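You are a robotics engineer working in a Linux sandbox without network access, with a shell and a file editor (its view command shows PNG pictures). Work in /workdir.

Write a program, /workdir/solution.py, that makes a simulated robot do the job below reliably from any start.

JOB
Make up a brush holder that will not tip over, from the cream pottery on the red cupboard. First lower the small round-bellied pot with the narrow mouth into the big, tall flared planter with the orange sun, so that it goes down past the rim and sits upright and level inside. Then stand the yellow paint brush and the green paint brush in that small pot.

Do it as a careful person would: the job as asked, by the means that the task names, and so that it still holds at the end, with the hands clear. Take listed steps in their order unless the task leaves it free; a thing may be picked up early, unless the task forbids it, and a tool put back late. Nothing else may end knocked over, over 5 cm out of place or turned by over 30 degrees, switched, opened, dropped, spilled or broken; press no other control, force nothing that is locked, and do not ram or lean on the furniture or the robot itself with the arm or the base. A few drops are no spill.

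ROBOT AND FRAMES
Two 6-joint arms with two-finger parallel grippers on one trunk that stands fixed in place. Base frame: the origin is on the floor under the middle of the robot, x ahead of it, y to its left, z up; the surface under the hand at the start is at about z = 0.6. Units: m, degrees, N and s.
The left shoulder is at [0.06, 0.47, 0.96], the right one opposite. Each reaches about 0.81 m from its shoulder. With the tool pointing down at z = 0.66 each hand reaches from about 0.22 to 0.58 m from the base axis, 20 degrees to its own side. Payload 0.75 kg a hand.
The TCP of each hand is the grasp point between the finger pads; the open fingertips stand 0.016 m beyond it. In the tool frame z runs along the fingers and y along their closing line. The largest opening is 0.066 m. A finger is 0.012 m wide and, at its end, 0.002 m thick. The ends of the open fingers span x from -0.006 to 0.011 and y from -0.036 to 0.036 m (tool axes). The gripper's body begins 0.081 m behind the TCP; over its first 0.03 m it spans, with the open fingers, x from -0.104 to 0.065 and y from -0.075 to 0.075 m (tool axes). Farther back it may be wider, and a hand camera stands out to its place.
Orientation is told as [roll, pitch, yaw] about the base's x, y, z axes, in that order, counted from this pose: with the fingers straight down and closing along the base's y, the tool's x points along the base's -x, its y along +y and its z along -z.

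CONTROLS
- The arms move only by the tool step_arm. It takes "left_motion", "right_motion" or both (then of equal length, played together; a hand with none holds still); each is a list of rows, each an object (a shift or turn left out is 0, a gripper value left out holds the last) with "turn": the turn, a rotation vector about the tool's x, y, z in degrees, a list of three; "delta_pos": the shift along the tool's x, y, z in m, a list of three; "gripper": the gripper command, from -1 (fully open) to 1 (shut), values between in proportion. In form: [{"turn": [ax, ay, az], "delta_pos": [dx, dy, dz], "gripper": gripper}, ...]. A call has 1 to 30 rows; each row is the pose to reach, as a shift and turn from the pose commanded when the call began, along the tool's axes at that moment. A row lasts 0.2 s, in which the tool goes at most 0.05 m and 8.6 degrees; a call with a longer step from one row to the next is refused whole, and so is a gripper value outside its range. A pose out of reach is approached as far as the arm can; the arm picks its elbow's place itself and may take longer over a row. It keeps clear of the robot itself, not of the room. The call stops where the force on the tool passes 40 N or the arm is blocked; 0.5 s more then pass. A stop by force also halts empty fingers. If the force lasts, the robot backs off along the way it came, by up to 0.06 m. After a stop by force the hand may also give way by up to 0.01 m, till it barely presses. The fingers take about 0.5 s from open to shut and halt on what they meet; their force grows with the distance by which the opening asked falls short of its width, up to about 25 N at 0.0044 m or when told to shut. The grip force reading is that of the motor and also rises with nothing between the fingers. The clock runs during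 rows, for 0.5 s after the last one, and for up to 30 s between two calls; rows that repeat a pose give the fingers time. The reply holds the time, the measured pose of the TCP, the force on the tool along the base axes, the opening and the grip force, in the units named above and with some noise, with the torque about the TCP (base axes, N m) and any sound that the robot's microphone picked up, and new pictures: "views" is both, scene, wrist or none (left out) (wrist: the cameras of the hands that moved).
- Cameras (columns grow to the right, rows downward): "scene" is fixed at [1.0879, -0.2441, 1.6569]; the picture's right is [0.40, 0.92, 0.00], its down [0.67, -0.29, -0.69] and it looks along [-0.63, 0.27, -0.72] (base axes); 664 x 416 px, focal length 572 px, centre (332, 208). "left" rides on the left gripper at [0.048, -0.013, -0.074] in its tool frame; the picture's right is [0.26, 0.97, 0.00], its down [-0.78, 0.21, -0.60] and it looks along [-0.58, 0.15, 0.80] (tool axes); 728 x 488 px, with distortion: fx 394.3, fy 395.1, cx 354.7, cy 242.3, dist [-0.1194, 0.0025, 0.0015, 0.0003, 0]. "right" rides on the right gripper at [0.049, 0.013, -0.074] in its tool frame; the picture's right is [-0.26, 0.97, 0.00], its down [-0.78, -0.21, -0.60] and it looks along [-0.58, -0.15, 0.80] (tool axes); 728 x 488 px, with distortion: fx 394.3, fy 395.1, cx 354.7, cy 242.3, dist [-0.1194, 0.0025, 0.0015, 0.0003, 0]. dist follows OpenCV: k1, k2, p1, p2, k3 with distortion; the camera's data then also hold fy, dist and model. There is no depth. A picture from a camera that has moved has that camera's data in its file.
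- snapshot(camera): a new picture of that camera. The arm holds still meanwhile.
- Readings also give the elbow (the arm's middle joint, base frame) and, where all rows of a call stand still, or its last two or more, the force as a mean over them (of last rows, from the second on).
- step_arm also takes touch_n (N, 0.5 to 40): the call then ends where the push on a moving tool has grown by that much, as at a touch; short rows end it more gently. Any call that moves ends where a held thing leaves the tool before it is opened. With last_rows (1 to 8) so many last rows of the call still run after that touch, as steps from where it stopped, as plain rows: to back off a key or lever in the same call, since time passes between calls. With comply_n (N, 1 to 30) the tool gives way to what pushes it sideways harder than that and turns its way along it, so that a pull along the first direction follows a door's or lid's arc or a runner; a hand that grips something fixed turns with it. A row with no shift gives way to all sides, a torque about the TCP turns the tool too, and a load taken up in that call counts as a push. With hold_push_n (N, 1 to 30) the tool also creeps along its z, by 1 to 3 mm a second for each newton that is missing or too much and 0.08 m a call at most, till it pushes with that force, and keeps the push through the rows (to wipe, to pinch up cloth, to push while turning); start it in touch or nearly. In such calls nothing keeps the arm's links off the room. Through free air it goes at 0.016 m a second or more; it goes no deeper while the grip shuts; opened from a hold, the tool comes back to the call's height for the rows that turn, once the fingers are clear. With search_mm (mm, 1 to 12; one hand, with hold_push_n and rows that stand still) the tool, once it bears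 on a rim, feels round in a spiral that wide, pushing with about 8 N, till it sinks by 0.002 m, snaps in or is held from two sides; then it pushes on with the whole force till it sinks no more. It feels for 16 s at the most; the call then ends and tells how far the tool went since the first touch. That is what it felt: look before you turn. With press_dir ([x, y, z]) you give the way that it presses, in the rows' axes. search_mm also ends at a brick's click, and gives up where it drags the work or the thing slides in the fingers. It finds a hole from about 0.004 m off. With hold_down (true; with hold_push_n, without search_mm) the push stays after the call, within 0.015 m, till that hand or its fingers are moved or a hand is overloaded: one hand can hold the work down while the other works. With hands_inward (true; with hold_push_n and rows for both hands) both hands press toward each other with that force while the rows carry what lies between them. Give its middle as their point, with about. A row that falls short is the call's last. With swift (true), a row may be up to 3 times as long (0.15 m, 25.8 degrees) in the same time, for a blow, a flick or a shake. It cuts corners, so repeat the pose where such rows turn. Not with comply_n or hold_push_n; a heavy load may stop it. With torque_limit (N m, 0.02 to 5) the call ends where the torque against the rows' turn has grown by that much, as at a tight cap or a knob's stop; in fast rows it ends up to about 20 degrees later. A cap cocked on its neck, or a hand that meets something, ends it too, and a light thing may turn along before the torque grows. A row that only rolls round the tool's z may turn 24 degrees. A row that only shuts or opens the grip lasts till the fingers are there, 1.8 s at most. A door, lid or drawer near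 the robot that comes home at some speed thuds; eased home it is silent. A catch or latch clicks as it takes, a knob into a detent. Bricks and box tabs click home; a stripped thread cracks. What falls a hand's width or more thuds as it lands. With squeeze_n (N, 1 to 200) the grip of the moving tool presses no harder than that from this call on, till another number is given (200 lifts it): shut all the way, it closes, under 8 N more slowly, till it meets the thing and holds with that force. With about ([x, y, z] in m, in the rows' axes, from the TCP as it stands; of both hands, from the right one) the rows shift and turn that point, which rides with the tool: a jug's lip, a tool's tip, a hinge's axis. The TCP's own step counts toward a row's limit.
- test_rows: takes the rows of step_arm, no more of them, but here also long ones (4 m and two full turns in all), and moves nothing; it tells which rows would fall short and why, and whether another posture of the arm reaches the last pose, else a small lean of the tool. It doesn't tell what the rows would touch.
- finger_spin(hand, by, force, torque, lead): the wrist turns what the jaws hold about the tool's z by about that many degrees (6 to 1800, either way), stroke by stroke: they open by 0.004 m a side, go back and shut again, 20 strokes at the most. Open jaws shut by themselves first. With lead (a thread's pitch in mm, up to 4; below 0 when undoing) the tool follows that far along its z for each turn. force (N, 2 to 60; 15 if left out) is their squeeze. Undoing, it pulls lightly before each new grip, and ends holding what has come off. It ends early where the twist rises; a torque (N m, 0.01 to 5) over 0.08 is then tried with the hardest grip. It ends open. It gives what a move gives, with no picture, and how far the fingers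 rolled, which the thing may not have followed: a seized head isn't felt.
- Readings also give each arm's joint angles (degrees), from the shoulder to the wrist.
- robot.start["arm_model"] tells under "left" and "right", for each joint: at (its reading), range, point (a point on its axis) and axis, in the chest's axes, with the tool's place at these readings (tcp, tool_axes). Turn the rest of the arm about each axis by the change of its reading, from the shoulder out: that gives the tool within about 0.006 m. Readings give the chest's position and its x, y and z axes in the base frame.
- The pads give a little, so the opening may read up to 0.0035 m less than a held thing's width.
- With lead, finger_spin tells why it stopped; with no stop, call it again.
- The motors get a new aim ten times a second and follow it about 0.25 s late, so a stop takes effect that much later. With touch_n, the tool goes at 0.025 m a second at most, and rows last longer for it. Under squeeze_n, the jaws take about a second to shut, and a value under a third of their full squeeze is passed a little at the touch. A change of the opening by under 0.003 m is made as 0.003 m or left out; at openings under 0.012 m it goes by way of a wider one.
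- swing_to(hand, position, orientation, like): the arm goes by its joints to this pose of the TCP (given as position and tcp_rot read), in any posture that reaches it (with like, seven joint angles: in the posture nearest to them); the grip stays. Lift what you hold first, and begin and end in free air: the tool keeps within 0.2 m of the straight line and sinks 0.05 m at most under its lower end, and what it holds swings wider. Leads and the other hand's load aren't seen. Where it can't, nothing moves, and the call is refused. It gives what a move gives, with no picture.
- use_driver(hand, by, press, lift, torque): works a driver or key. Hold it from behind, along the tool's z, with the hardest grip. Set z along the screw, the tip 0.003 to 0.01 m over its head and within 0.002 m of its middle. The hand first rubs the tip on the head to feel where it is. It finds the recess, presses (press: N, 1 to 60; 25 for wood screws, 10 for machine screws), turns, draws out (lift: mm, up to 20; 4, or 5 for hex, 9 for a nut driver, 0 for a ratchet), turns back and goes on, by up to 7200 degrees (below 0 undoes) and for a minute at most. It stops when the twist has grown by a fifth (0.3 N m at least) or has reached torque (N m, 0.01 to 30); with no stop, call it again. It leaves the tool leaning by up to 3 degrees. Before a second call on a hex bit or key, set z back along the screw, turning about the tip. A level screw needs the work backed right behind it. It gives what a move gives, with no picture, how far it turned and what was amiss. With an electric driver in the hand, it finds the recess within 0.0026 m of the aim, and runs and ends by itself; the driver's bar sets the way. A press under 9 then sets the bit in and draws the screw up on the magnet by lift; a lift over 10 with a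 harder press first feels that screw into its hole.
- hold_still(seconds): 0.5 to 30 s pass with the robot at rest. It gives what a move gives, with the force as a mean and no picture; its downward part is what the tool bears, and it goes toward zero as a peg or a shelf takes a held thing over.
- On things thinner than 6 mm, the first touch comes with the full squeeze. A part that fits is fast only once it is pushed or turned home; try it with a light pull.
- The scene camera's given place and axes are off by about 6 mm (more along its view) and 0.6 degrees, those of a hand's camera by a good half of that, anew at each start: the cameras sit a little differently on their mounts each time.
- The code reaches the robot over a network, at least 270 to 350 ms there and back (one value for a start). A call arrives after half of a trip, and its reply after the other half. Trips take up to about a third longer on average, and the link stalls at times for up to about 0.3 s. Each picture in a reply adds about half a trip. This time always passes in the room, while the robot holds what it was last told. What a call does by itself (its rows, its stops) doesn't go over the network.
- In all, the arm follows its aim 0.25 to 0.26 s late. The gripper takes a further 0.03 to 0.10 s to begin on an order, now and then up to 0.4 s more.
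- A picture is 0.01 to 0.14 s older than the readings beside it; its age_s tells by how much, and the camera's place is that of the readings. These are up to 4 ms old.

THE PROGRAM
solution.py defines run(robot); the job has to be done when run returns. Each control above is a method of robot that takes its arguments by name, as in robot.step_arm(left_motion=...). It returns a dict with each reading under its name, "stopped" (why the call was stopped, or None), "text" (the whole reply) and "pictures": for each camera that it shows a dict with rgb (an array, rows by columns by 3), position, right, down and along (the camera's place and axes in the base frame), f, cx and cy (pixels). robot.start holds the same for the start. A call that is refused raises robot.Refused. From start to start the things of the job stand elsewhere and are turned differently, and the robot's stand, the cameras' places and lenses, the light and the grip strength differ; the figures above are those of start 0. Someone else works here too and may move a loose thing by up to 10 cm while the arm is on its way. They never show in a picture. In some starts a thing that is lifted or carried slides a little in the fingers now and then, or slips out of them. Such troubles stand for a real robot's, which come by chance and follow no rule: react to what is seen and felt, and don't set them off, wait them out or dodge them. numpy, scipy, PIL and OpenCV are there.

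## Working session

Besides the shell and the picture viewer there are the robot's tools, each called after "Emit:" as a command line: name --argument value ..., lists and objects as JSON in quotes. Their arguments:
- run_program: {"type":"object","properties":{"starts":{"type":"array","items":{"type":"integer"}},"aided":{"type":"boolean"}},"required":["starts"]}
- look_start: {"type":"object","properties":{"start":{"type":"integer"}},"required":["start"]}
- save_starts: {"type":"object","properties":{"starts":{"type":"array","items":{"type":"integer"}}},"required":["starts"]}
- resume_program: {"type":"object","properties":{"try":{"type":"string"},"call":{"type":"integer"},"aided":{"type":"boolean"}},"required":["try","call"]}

Start 0 reads:
clock: 0.0
left_position: [0.3351, 0.3007, 1.0055]
left_tcp_rot: [0.4, 0.4, -0.1]
left_contact_force: [0.3, 0.4, 0.5]
left_moment: [0.0, -0.02, 0.02]
left_grip_width: 0.0659
left_grip_force: 0.0
left_joint angles: [31.7, -5.5, 0.0, 106.8, -0.1, 79.2, 31.6]
left_elbow: [0.0861, 0.454, 1.2639]
right_position: [0.2881, -0.0271, 0.9864]
right_tcp_rot: [-0.6, 0.3, 0.1]
right_contact_force: [-0.4, -0.5, -0.5]
right_moment: [-0.02, 0.0, 0.0]
right_grip_width: 0.0659
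right_grip_force: 0.2
right_joint angles: [62.7, 29.9, 0.0, 61.0, 0.0, 89.9, 62.6]
right_elbow: [0.152, -0.2909, 1.1909]
chest position: [-0.0, 0.0, 0.9601]
chest axes: [[1.0, 0.0, 0.0], [0.0, 1.0, 0.0], [0.0, 0.0, 1.0]]
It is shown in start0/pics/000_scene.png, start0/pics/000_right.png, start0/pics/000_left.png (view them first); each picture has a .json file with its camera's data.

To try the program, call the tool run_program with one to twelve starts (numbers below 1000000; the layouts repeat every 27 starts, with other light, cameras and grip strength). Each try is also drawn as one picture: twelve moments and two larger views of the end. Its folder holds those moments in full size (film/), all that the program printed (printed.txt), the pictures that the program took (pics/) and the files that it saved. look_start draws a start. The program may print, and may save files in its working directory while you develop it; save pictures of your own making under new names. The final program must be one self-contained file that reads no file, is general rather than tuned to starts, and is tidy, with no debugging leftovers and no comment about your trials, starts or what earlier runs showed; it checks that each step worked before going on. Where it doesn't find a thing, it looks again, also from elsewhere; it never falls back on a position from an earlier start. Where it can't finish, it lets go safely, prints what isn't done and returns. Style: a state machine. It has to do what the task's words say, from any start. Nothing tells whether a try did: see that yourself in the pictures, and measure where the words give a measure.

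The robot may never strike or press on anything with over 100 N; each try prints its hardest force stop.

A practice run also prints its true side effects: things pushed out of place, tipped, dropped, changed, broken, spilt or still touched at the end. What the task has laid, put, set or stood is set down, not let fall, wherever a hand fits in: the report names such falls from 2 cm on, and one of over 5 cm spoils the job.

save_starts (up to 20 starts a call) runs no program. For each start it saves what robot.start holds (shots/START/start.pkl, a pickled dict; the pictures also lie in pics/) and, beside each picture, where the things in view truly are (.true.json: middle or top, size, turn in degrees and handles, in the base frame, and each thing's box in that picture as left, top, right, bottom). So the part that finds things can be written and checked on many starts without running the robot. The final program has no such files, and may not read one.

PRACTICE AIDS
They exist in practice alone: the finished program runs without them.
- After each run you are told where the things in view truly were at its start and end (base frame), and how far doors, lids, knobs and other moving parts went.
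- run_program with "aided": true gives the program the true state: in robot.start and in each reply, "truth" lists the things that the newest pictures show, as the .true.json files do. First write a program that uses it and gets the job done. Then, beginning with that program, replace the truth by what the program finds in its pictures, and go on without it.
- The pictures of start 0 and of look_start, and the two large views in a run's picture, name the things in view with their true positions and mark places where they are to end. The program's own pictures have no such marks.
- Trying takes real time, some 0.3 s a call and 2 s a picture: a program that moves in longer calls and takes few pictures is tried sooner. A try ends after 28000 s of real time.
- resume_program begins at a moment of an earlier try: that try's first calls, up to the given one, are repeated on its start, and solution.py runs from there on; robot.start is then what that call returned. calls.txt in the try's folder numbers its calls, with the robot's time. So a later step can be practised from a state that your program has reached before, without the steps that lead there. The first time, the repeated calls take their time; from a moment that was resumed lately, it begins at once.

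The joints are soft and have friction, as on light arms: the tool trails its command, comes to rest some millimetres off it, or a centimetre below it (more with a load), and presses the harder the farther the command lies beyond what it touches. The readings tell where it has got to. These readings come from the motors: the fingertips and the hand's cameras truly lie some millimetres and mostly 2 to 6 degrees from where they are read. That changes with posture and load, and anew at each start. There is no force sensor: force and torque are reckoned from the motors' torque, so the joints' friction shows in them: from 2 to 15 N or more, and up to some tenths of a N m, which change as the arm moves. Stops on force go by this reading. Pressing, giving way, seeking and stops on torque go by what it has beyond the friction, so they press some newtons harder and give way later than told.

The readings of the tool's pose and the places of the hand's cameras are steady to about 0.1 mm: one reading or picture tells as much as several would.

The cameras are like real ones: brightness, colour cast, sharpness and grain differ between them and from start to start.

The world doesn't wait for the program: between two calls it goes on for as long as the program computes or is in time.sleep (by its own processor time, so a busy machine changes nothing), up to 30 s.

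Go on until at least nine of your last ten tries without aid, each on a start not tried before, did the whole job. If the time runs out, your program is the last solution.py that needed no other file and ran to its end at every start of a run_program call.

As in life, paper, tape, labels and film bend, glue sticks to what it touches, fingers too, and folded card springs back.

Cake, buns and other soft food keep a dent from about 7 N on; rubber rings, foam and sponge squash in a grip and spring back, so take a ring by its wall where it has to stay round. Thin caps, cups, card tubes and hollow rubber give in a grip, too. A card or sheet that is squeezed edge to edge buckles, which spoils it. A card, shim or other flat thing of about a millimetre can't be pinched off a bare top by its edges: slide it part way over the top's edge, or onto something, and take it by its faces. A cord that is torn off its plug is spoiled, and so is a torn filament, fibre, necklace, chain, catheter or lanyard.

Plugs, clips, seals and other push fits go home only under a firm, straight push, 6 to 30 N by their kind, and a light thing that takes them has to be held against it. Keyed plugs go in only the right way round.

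```bash
cd /workdir; ls -laR . | head -50; cat start0/pics/*.json; nproc; free -g; python3 -c "import cv2, scipy, numpy; print(cv2.__version__, scipy.__version__, numpy.__version__)"; pip list 2>/dev/null | head -60
```

```text
.:
total 16
drwxr-xr-x  4 agent agent 4096 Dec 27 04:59 .
drwxr-xr-x 22 root  root  4096 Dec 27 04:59 ..
drwxr-xr-x  2 agent agent 4096 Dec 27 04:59 pics
drwxr-xr-x  3 agent agent 4096 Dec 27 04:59 start0

./pics:
total 8
drwxr-xr-x 2 agent agent 4096 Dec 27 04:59 .
drwxr-xr-x 4 agent agent 4096 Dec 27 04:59 ..

./start0:
total 12
drwxr-xr-x 3 agent agent 4096 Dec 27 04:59 .
drwxr-xr-x 4 agent agent 4096 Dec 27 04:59 ..
drwxr-xr-x 2 agent agent 4096 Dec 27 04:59 pics

./start0/pics:
total 1264
drwxr-xr-x 2 agent agent   4096 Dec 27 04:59 .
drwxr-xr-x 3 agent agent   4096 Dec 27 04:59 ..
-rw-r--r-- 1 agent agent    274 Jan  1  1970 000_left.json
-rw-r--r-- 1 agent agent 450801 Jan  1  1970 000_left.png
-rw-r--r-- 1 agent agent    276 Jan  1  1970 000_right.json
-rw-r--r-- 1 agent agent 420441 Jan  1  1970 000_right.png
-rw-r--r-- 1 agent agent    195 Jan  1  1970 000_scene.json
-rw-r--r-- 1 agent agent 397237 Jan  1  1970 000_scene.png
{"position": [0.286, 0.2875, 1.079], "right": [-0.2552, 0.9668, 0.0086], "down": [0.7809, 0.2009, 0.5915], "along": [0.5702, 0.1577, -0.8062], "f": 394.3, "cx": 354.7, "cy": 242.3, "fy": 395.1, "dist": [-0.1194, 0.0025, 0.0015, 0.0003, 0], "model": "radial", "age_s": 0.024}{"position": [0.2397, -0.0129, 1.0601], "right": [0.2545, 0.967, -0.013], "down": [0.7805, -0.1974, 0.5931], "along": [0.5709, -0.1611, -0.805], "f": 394.3, "cx": 354.7, "cy": 242.3, "fy": 395.1, "dist": [-0.1194, 0.0025, 0.0015, 0.0003, 0], "model": "radial", "age_s": 0.036}{"position": [1.0879, -0.2441, 1.6569], "right": [0.395, 0.9187, 0.0], "down":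 [0.6661, -0.2864, -0.6887], "along": [-0.6327, 0.272, -0.725], "f": 571.5, "cx": 332.0, "cy": 208.0, "age_s": 0.029}2
               total        used        free      shared  buff/cache   available
Mem:               3           0           3           0           0           3
Swap:              0           0           0
4.12.0 1.16.1 2.3.5
```

View /workdir/start0/pics/000_scene.png

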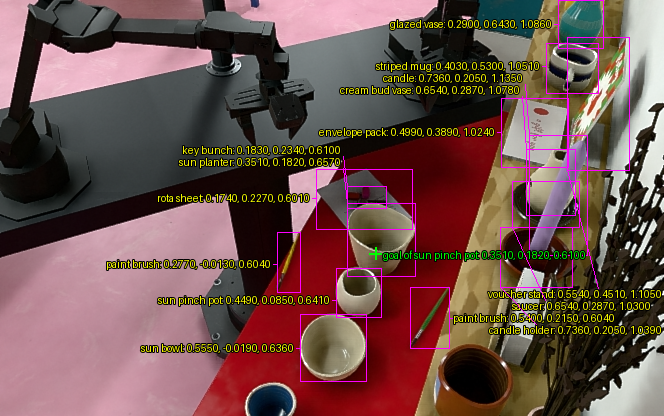

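View /workdir/start0/pics/000_right.png

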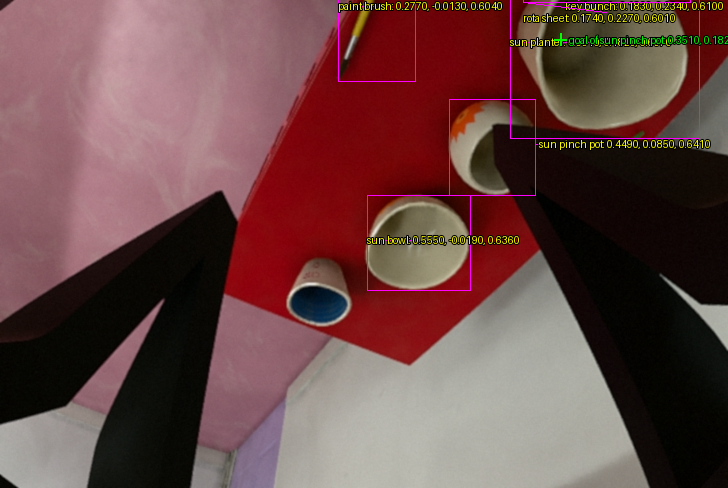

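View /workdir/start0/pics/000_left.png

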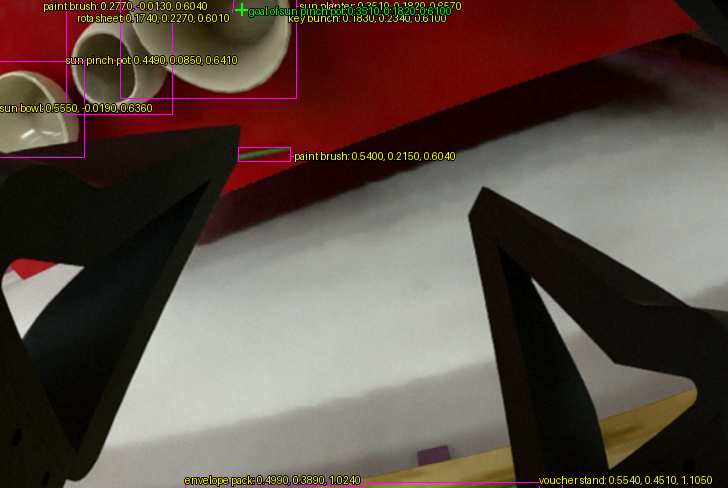

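Emit:
save_starts --starts '[0,1,2,3,4,5,6,7,8,9,10,11,12,13,14,15,16,17,18,19]'

```text
shots/0: start.pkl, pics/000_scene.true.json, pics/000_right.true.json, pics/000_left.true.json
shots/1: start.pkl, pics/000_scene.true.json, pics/000_right.true.json, pics/000_left.true.json
shots/2: start.pkl, pics/000_scene.true.json, pics/000_right.true.json, pics/000_left.true.json
shots/3: start.pkl, pics/000_scene.true.json, pics/000_right.true.json, pics/000_left.true.json
shots/4: start.pkl, pics/000_scene.true.json, pics/000_right.true.json, pics/000_left.true.json
shots/5: start.pkl, pics/000_scene.true.json, pics/000_right.true.json, pics/000_left.true.json
shots/6: start.pkl, pics/000_scene.true.json, pics/000_right.true.json, pics/000_left.true.json
shots/7: start.pkl, pics/000_scene.true.json, pics/000_right.true.json, pics/000_left.true.json
shots/8: start.pkl, pics/000_scene.true.json, pics/000_right.true.json, pics/000_left.true.json
shots/9: start.pkl, pics/000_scene.true.json, pics/000_right.true.json, pics/000_left.true.json
shots/10: start.pkl, pics/000_scene.true.json, pics/000_right.true.json, pics/000_left.true.json
shots/11: start.pkl, pics/000_scene.true.json, pics/000_right.true.json, pics/000_left.true.json
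shots/12: start.pkl, pics/000_scene.true.json, pics/000_right.true.json, pics/000_left.true.json
shots/13: start.pkl, pics/000_scene.true.json, pics/000_right.true.json, pics/000_left.true.json
shots/14: start.pkl, pics/000_scene.true.json, pics/000_right.true.json, pics/000_left.true.json
shots/15: start.pkl, pics/000_scene.true.json, pics/000_right.true.json, pics/000_left.true.json
shots/16: start.pkl, pics/000_scene.true.json, pics/000_right.true.json, pics/000_left.true.json
shots/17: start.pkl, pics/000_scene.true.json, pics/000_right.true.json, pics/000_left.true.json
shots/18: start.pkl, pics/000_scene.true.json, pics/000_right.true.json, pics/000_left.true.json
shots/19: start.pkl, pics/000_scene.true.json, pics/000_right.true.json, pics/000_left.true.json
```

```bash
cd /workdir; ls -R shots/0; cat shots/0/pics/000_scene.true.json; echo; python3 -c "
import pickle
d=pickle.load(open('shots/0/start.pkl','rb'))
for k,v in d.items():
    if k=='pictures':
        for c,p in v.items(): print(c,{a:(b if a!='rgb' else b.shape) for a,b in p.items()})
    else: print(k,repr(v))
"
```

```text
shots/0:
pics
start.pkl

shots/0/pics:
000_left.json
000_left.png
000_left.true.json
000_right.json
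000_right.png
000_right.true.json
000_scene.json
000_scene.png
000_scene.true.json
{"time_s": 0.0, "things": [{"name": "sun pinch pot", "centre": [0.449, 0.085, 0.641], "size": [0.096, 0.091, 0.082], "yaw": -53.0, "tilt": 0, "foot_top_z": [0.6, 0.682], "box": [336, 268, 381, 317]}, {"name": "sun planter", "top": [0.351, 0.182, 0.607], "size": [0.069, 0.069], "yaw": -136.0}, {"name": "paint brush", "centre": [0.277, -0.013, 0.604], "size": [0.18, 0.008, 0.008], "yaw": -36.0, "tilt": 0, "foot_top_z": [0.6, 0.608], "box": [277, 232, 300, 292]}, {"name": "paint brush", "centre": [0.54, 0.215, 0.604], "size": [0.18, 0.008, 0.008], "yaw": -57.0, "tilt": 0, "foot_top_z": [0.6, 0.608], "box": [410, 287, 449, 348]}, {"name": "envelope pack", "centre": [0.499, 0.389, 1.024], "size": [0.17, 0.088, 0.007], "yaw": -45.0, "tilt": 0, "foot_top_z": [1.021, 1.028], "box": [501, 98, 568, 167]}, {"name": "striped mug", "centre": [0.403, 0.53, 1.051], "size": [0.11, 0.074, 0.06], "yaw": -45.0, "tilt": 0, "foot_top_z": [1.021, 1.081], "box": [546, 43, 598, 93]}, {"name": "voucher stand", "centre": [0.554, 0.451, 1.105], "size": [0.125, 0.054, 0.169], "yaw": -45.0, "tilt": 0, "foot_top_z": [1.021, 1.19], "box": [567, 37, 629, 170]}, {"name": "saucer", "centre": [0.654, 0.287, 1.03], "size": [0.1, 0.095, 0.018], "yaw": -53.0, "tilt": 0, "foot_top_z": [1.021, 1.039], "box": [512, 181, 579, 227]}, {"name": "cream bud vase", "centre": [0.654, 0.287, 1.078], "size": [0.066, 0.066, 0.1], "yaw": -53.0, "tilt": 0, "foot_top_z": [1.028, 1.128], "box": [526, 149, 575, 215]}, {"name": "glazed vase", "centre": [0.29, 0.643, 1.086], "size": [0.08, 0.08, 0.13], "yaw": 88.0, "tilt": 0, "foot_top_z": [1.021, 1.151], "box": [558, 0, 603, 48]}, {"name": "sun planter", "centre": [0.351, 0.182, 0.657], "size": [0.144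, 0.137, 0.113], "yaw": -136.0, "tilt": 0, "foot_top_z": [0.6, 0.713], "box": [347, 203, 415, 276]}, {"name": "candle holder", "centre": [0.736, 0.205, 1.039], "size": [0.094, 0.089, 0.036], "yaw": -45.0, "tilt": 0, "foot_top_z": [1.021, 1.057], "box": [500, 227, 572, 287]}, {"name": "candle", "centre": [0.736, 0.205, 1.135], "size": [0.022, 0.022, 0.218], "yaw": -45.0, "tilt": 0, "foot_top_z": [1.026, 1.244], "box": [529, 135, 587, 255]}, {"name": "key bunch", "centre": [0.183, 0.234, 0.61], "size": [0.11, 0.1, 0.02], "yaw": -25.0, "tilt": 0, "foot_top_z": [0.6, 0.62], "box": [347, 186, 386, 208]}, {"name": "sun bowl", "centre": [0.555, -0.019, 0.636], "size": [0.132, 0.126, 0.071], "yaw": -65.0, "tilt": 0, "foot_top_z": [0.6, 0.671], "box": [300, 314, 366, 381]}, {"name": "rota sheet", "centre": [0.174, 0.227, 0.601], "corners": [[0.267, 0.32, 0.6], [0.06, 0.292, 0.601], [0.08, 0.134, 0.6], [0.289, 0.161, 0.605]], "top_z": 0.605, "own_corners": [[0.06, 0.292, 0.601], [0.08, 0.134, 0.6], [0.289, 0.161, 0.605], [0.267, 0.32, 0.6]], "lies_open": 1.0, "box": [316, 169, 412, 229]}]}
stopped None
text 'clock: 0.0\nleft_position: [0.3351, 0.3007, 1.0055]\nleft_tcp_rot: [0.4, 0.4, -0.1]\nleft_contact_force: [0.3, 0.4, 0.5]\nleft_moment: [0.0, -0.02, 0.02]\nleft_grip_width: 0.0659\nleft_grip_force: 0.0\nleft_joint angles: [31.7, -5.5, 0.0, 106.8, -0.1, 79.2, 31.6]\nleft_elbow: [0.0861, 0.454, 1.2639]\nright_position: [0.2881, -0.0271, 0.9864]\nright_tcp_rot: [-0.6, 0.3, 0.1]\nright_contact_force: [-0.4, -0.5, -0.5]\nright_moment: [-0.02, 0.0, 0.0]\nright_grip_width: 0.0659\nright_grip_force: 0.2\nright_joint angles: [62.7, 29.9, 0.0, 61.0, 0.0, 89.9, 62.6]\nright_elbow: [0.152, -0.2909, 1.1909]\nchest position: [-0.0, 0.0, 0.9601]\nchest axes: [[1.0, 0.0, 0.0], [0.0, 1.0, 0.0],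 [0.0, 0.0, 1.0]]'
clock 0.0
left_position [0.3351, 0.3007, 1.0055]
left_tcp_rot [0.4, 0.4, -0.1]
left_contact_force [0.3, 0.4, 0.5]
left_moment [0.0, -0.02, 0.02]
left_grip_width 0.0659
left_grip_force 0.0
left_joint angles [31.7, -5.5, 0.0, 106.8, -0.1, 79.2, 31.6]
left_elbow [0.0861, 0.454, 1.2639]
right_position [0.2881, -0.0271, 0.9864]
right_tcp_rot [-0.6, 0.3, 0.1]
right_contact_force [-0.4, -0.5, -0.5]
right_moment [-0.02, 0.0, 0.0]
right_grip_width 0.0659
right_grip_force 0.2
right_joint angles [62.7, 29.9, 0.0, 61.0, 0.0, 89.9, 62.6]
right_elbow [0.152, -0.2909, 1.1909]
chest position [-0.0, 0.0, 0.9601]
chest axes [[1.0, 0.0, 0.0], [0.0, 1.0, 0.0], [0.0, 0.0, 1.0]]
scene {'position': array([ 1.0879, -0.2441,  1.6569]), 'right': array([0.395 , 0.9187, 0.    ]), 'down': array([ 0.6661, -0.2864, -0.6887]), 'along': array([-0.6327,  0.272 , -0.725 ]), 'f': 571.5, 'cx': 332.0, 'cy': 208.0, 'age_s': 0.029, 'rgb': (416, 664, 3)}
right {'position': array([ 0.2397, -0.0129,  1.0601]), 'right': array([ 0.2545,  0.967 , -0.013 ]), 'down': array([ 0.7805, -0.1974,  0.5931]), 'along': array([ 0.5709, -0.1611, -0.805 ]), 'f': 394.3, 'cx': 354.7, 'cy': 242.3, 'fy': 395.1, 'dist': array([-0.1194,  0.0025,  0.0015,  0.0003,  0.    ]), 'model': 'radial', 'age_s': 0.036, 'rgb': (488, 728, 3)}
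left {'position': array([0.286 , 0.2875, 1.079 ]), 'right': array([-0.2552,  0.9668,  0.0086]), 'down': array([0.7809, 0.2009, 0.5915]), 'along': array([ 0.5702,  0.1577, -0.8062]), 'f': 394.3, 'cx': 354.7, 'cy': 242.3, 'fy': 395.1, 'dist': array([-0.1194,  0.0025,  0.0015,  0.0003,  0.    ]), 'model': 'radial', 'age_s': 0.024, 'rgb': (488, 728, 3)}
arm_model {'left': {'at': [31.66, -5.45, 0.0, 106.81, -0.08, 79.22, 31.57], 'range': [[-175.0, 175.0], [-104.0, 70.0], [0.0, 0.0], [2.0, 178.0], [-175.0, 175.0], [-105.0, 126.0], [-175.0, 175.0]], 'point': [[0.06, 0.47, -0.048], [0.06, 0.47, 0.0], [0.06, 0.47, 0.0], [0.0862, 0.4538, 0.3043], [0.2531, 0.3509, 0.2649], [0.3366, 0.2995, 0.2452], [0.3357, 0.3001, 0.1404]], 'axis': [[0.0, 0.0, -1.0], [0.5249, 0.8512, 0.0], [0.0, 0.0, 0.0], [0.5249, 0.8512, 0.0], [-0.8345, 0.5146, 0.197], [0.5251, 0.851, 0.0013], [0.0079, -0.0065, 0.9999]], 'slides': [False, False, False, False, False, False, False], 'tcp': [0.335, 0.3008, 0.0455], 'tool_axes': [[-1.0, 0.001, 0.0071], [0.001, 1.0, 0.0064], [-0.0071, 0.0065, -1.0]]}, 'right': {'at': [62.74, 29.85, 0.0, 60.99, 0.05, 89.91, 62.63], 'range': [[-175.0, 175.0], [-104.0, 70.0], [0.0, 0.0], [2.0, 178.0], [-175.0, 175.0], [-105.0, 126.0], [-175.0, 175.0]], 'point': [[0.06, -0.47, -0.0481], [0.06, -0.47, 0.0], [0.06, -0.47, 0.0], [0.1521, -0.2913, 0.2306], [0.2436, -0.1136, 0.2276], [0.2894, -0.0247, 0.2262], [0.2887, -0.0259, 0.1214]], 'axis': [[0.0, 0.0, 1.0], [-0.8889, 0.458, 0.0], [0.0, 0.0, 0.0], [-0.8889, 0.458, 0.0], [0.458, 0.8888, -0.0147], [-0.8889, 0.458, 0.0008], [-0.0068, -0.0113, -0.9999]], 'slides': [False, False, False, False, False, False, False], 'tcp': [0.2882, -0.027, 0.0264], 'tool_axes': [[-1.0, -0.0011, 0.006], [-0.0011, 0.9999, -0.0113], [-0.006, -0.0113, -0.9999]]}}
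```

Emit:
save_starts --starts '[20,21,22,23,24,25,26,27,28,29,30,31,32,33,34,35,36,37,38,39]'

```text
shots/20: start.pkl, pics/000_scene.true.json, pics/000_right.true.json, pics/000_left.true.json
shots/21: start.pkl, pics/000_scene.true.json, pics/000_right.true.json, pics/000_left.true.json
shots/22: start.pkl, pics/000_scene.true.json, pics/000_right.true.json, pics/000_left.true.json
shots/23: start.pkl, pics/000_scene.true.json, pics/000_right.true.json, pics/000_left.true.json
shots/24: start.pkl, pics/000_scene.true.json, pics/000_right.true.json, pics/000_left.true.json
shots/25: start.pkl, pics/000_scene.true.json, pics/000_right.true.json, pics/000_left.true.json
shots/26: start.pkl, pics/000_scene.true.json, pics/000_right.true.json, pics/000_left.true.json
shots/27: start.pkl, pics/000_scene.true.json, pics/000_right.true.json, pics/000_left.true.json
shots/28: start.pkl, pics/000_scene.true.json, pics/000_right.true.json, pics/000_left.true.json
shots/29: start.pkl, pics/000_scene.true.json, pics/000_right.true.json, pics/000_left.true.json
shots/30: start.pkl, pics/000_scene.true.json, pics/000_right.true.json, pics/000_left.true.json
shots/31: start.pkl, pics/000_scene.true.json, pics/000_right.true.json, pics/000_left.true.json
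shots/32: start.pkl, pics/000_scene.true.json, pics/000_right.true.json, pics/000_left.true.json
shots/33: start.pkl, pics/000_scene.true.json, pics/000_right.true.json, pics/000_left.true.json
shots/34: start.pkl, pics/000_scene.true.json, pics/000_right.true.json, pics/000_left.true.json
shots/35: start.pkl, pics/000_scene.true.json, pics/000_right.true.json, pics/000_left.true.json
shots/36: start.pkl, pics/000_scene.true.json, pics/000_right.true.json, pics/000_left.true.json
shots/37: start.pkl, pics/000_scene.true.json, pics/000_right.true.json, pics/000_left.true.json
shots/38: start.pkl, pics/000_scene.true.json, pics/000_right.true.json, pics/000_left.true.json
shots/39: start.pkl, pics/000_scene.true.json, pics/000_right.true.json, pics/000_left.true.json
```

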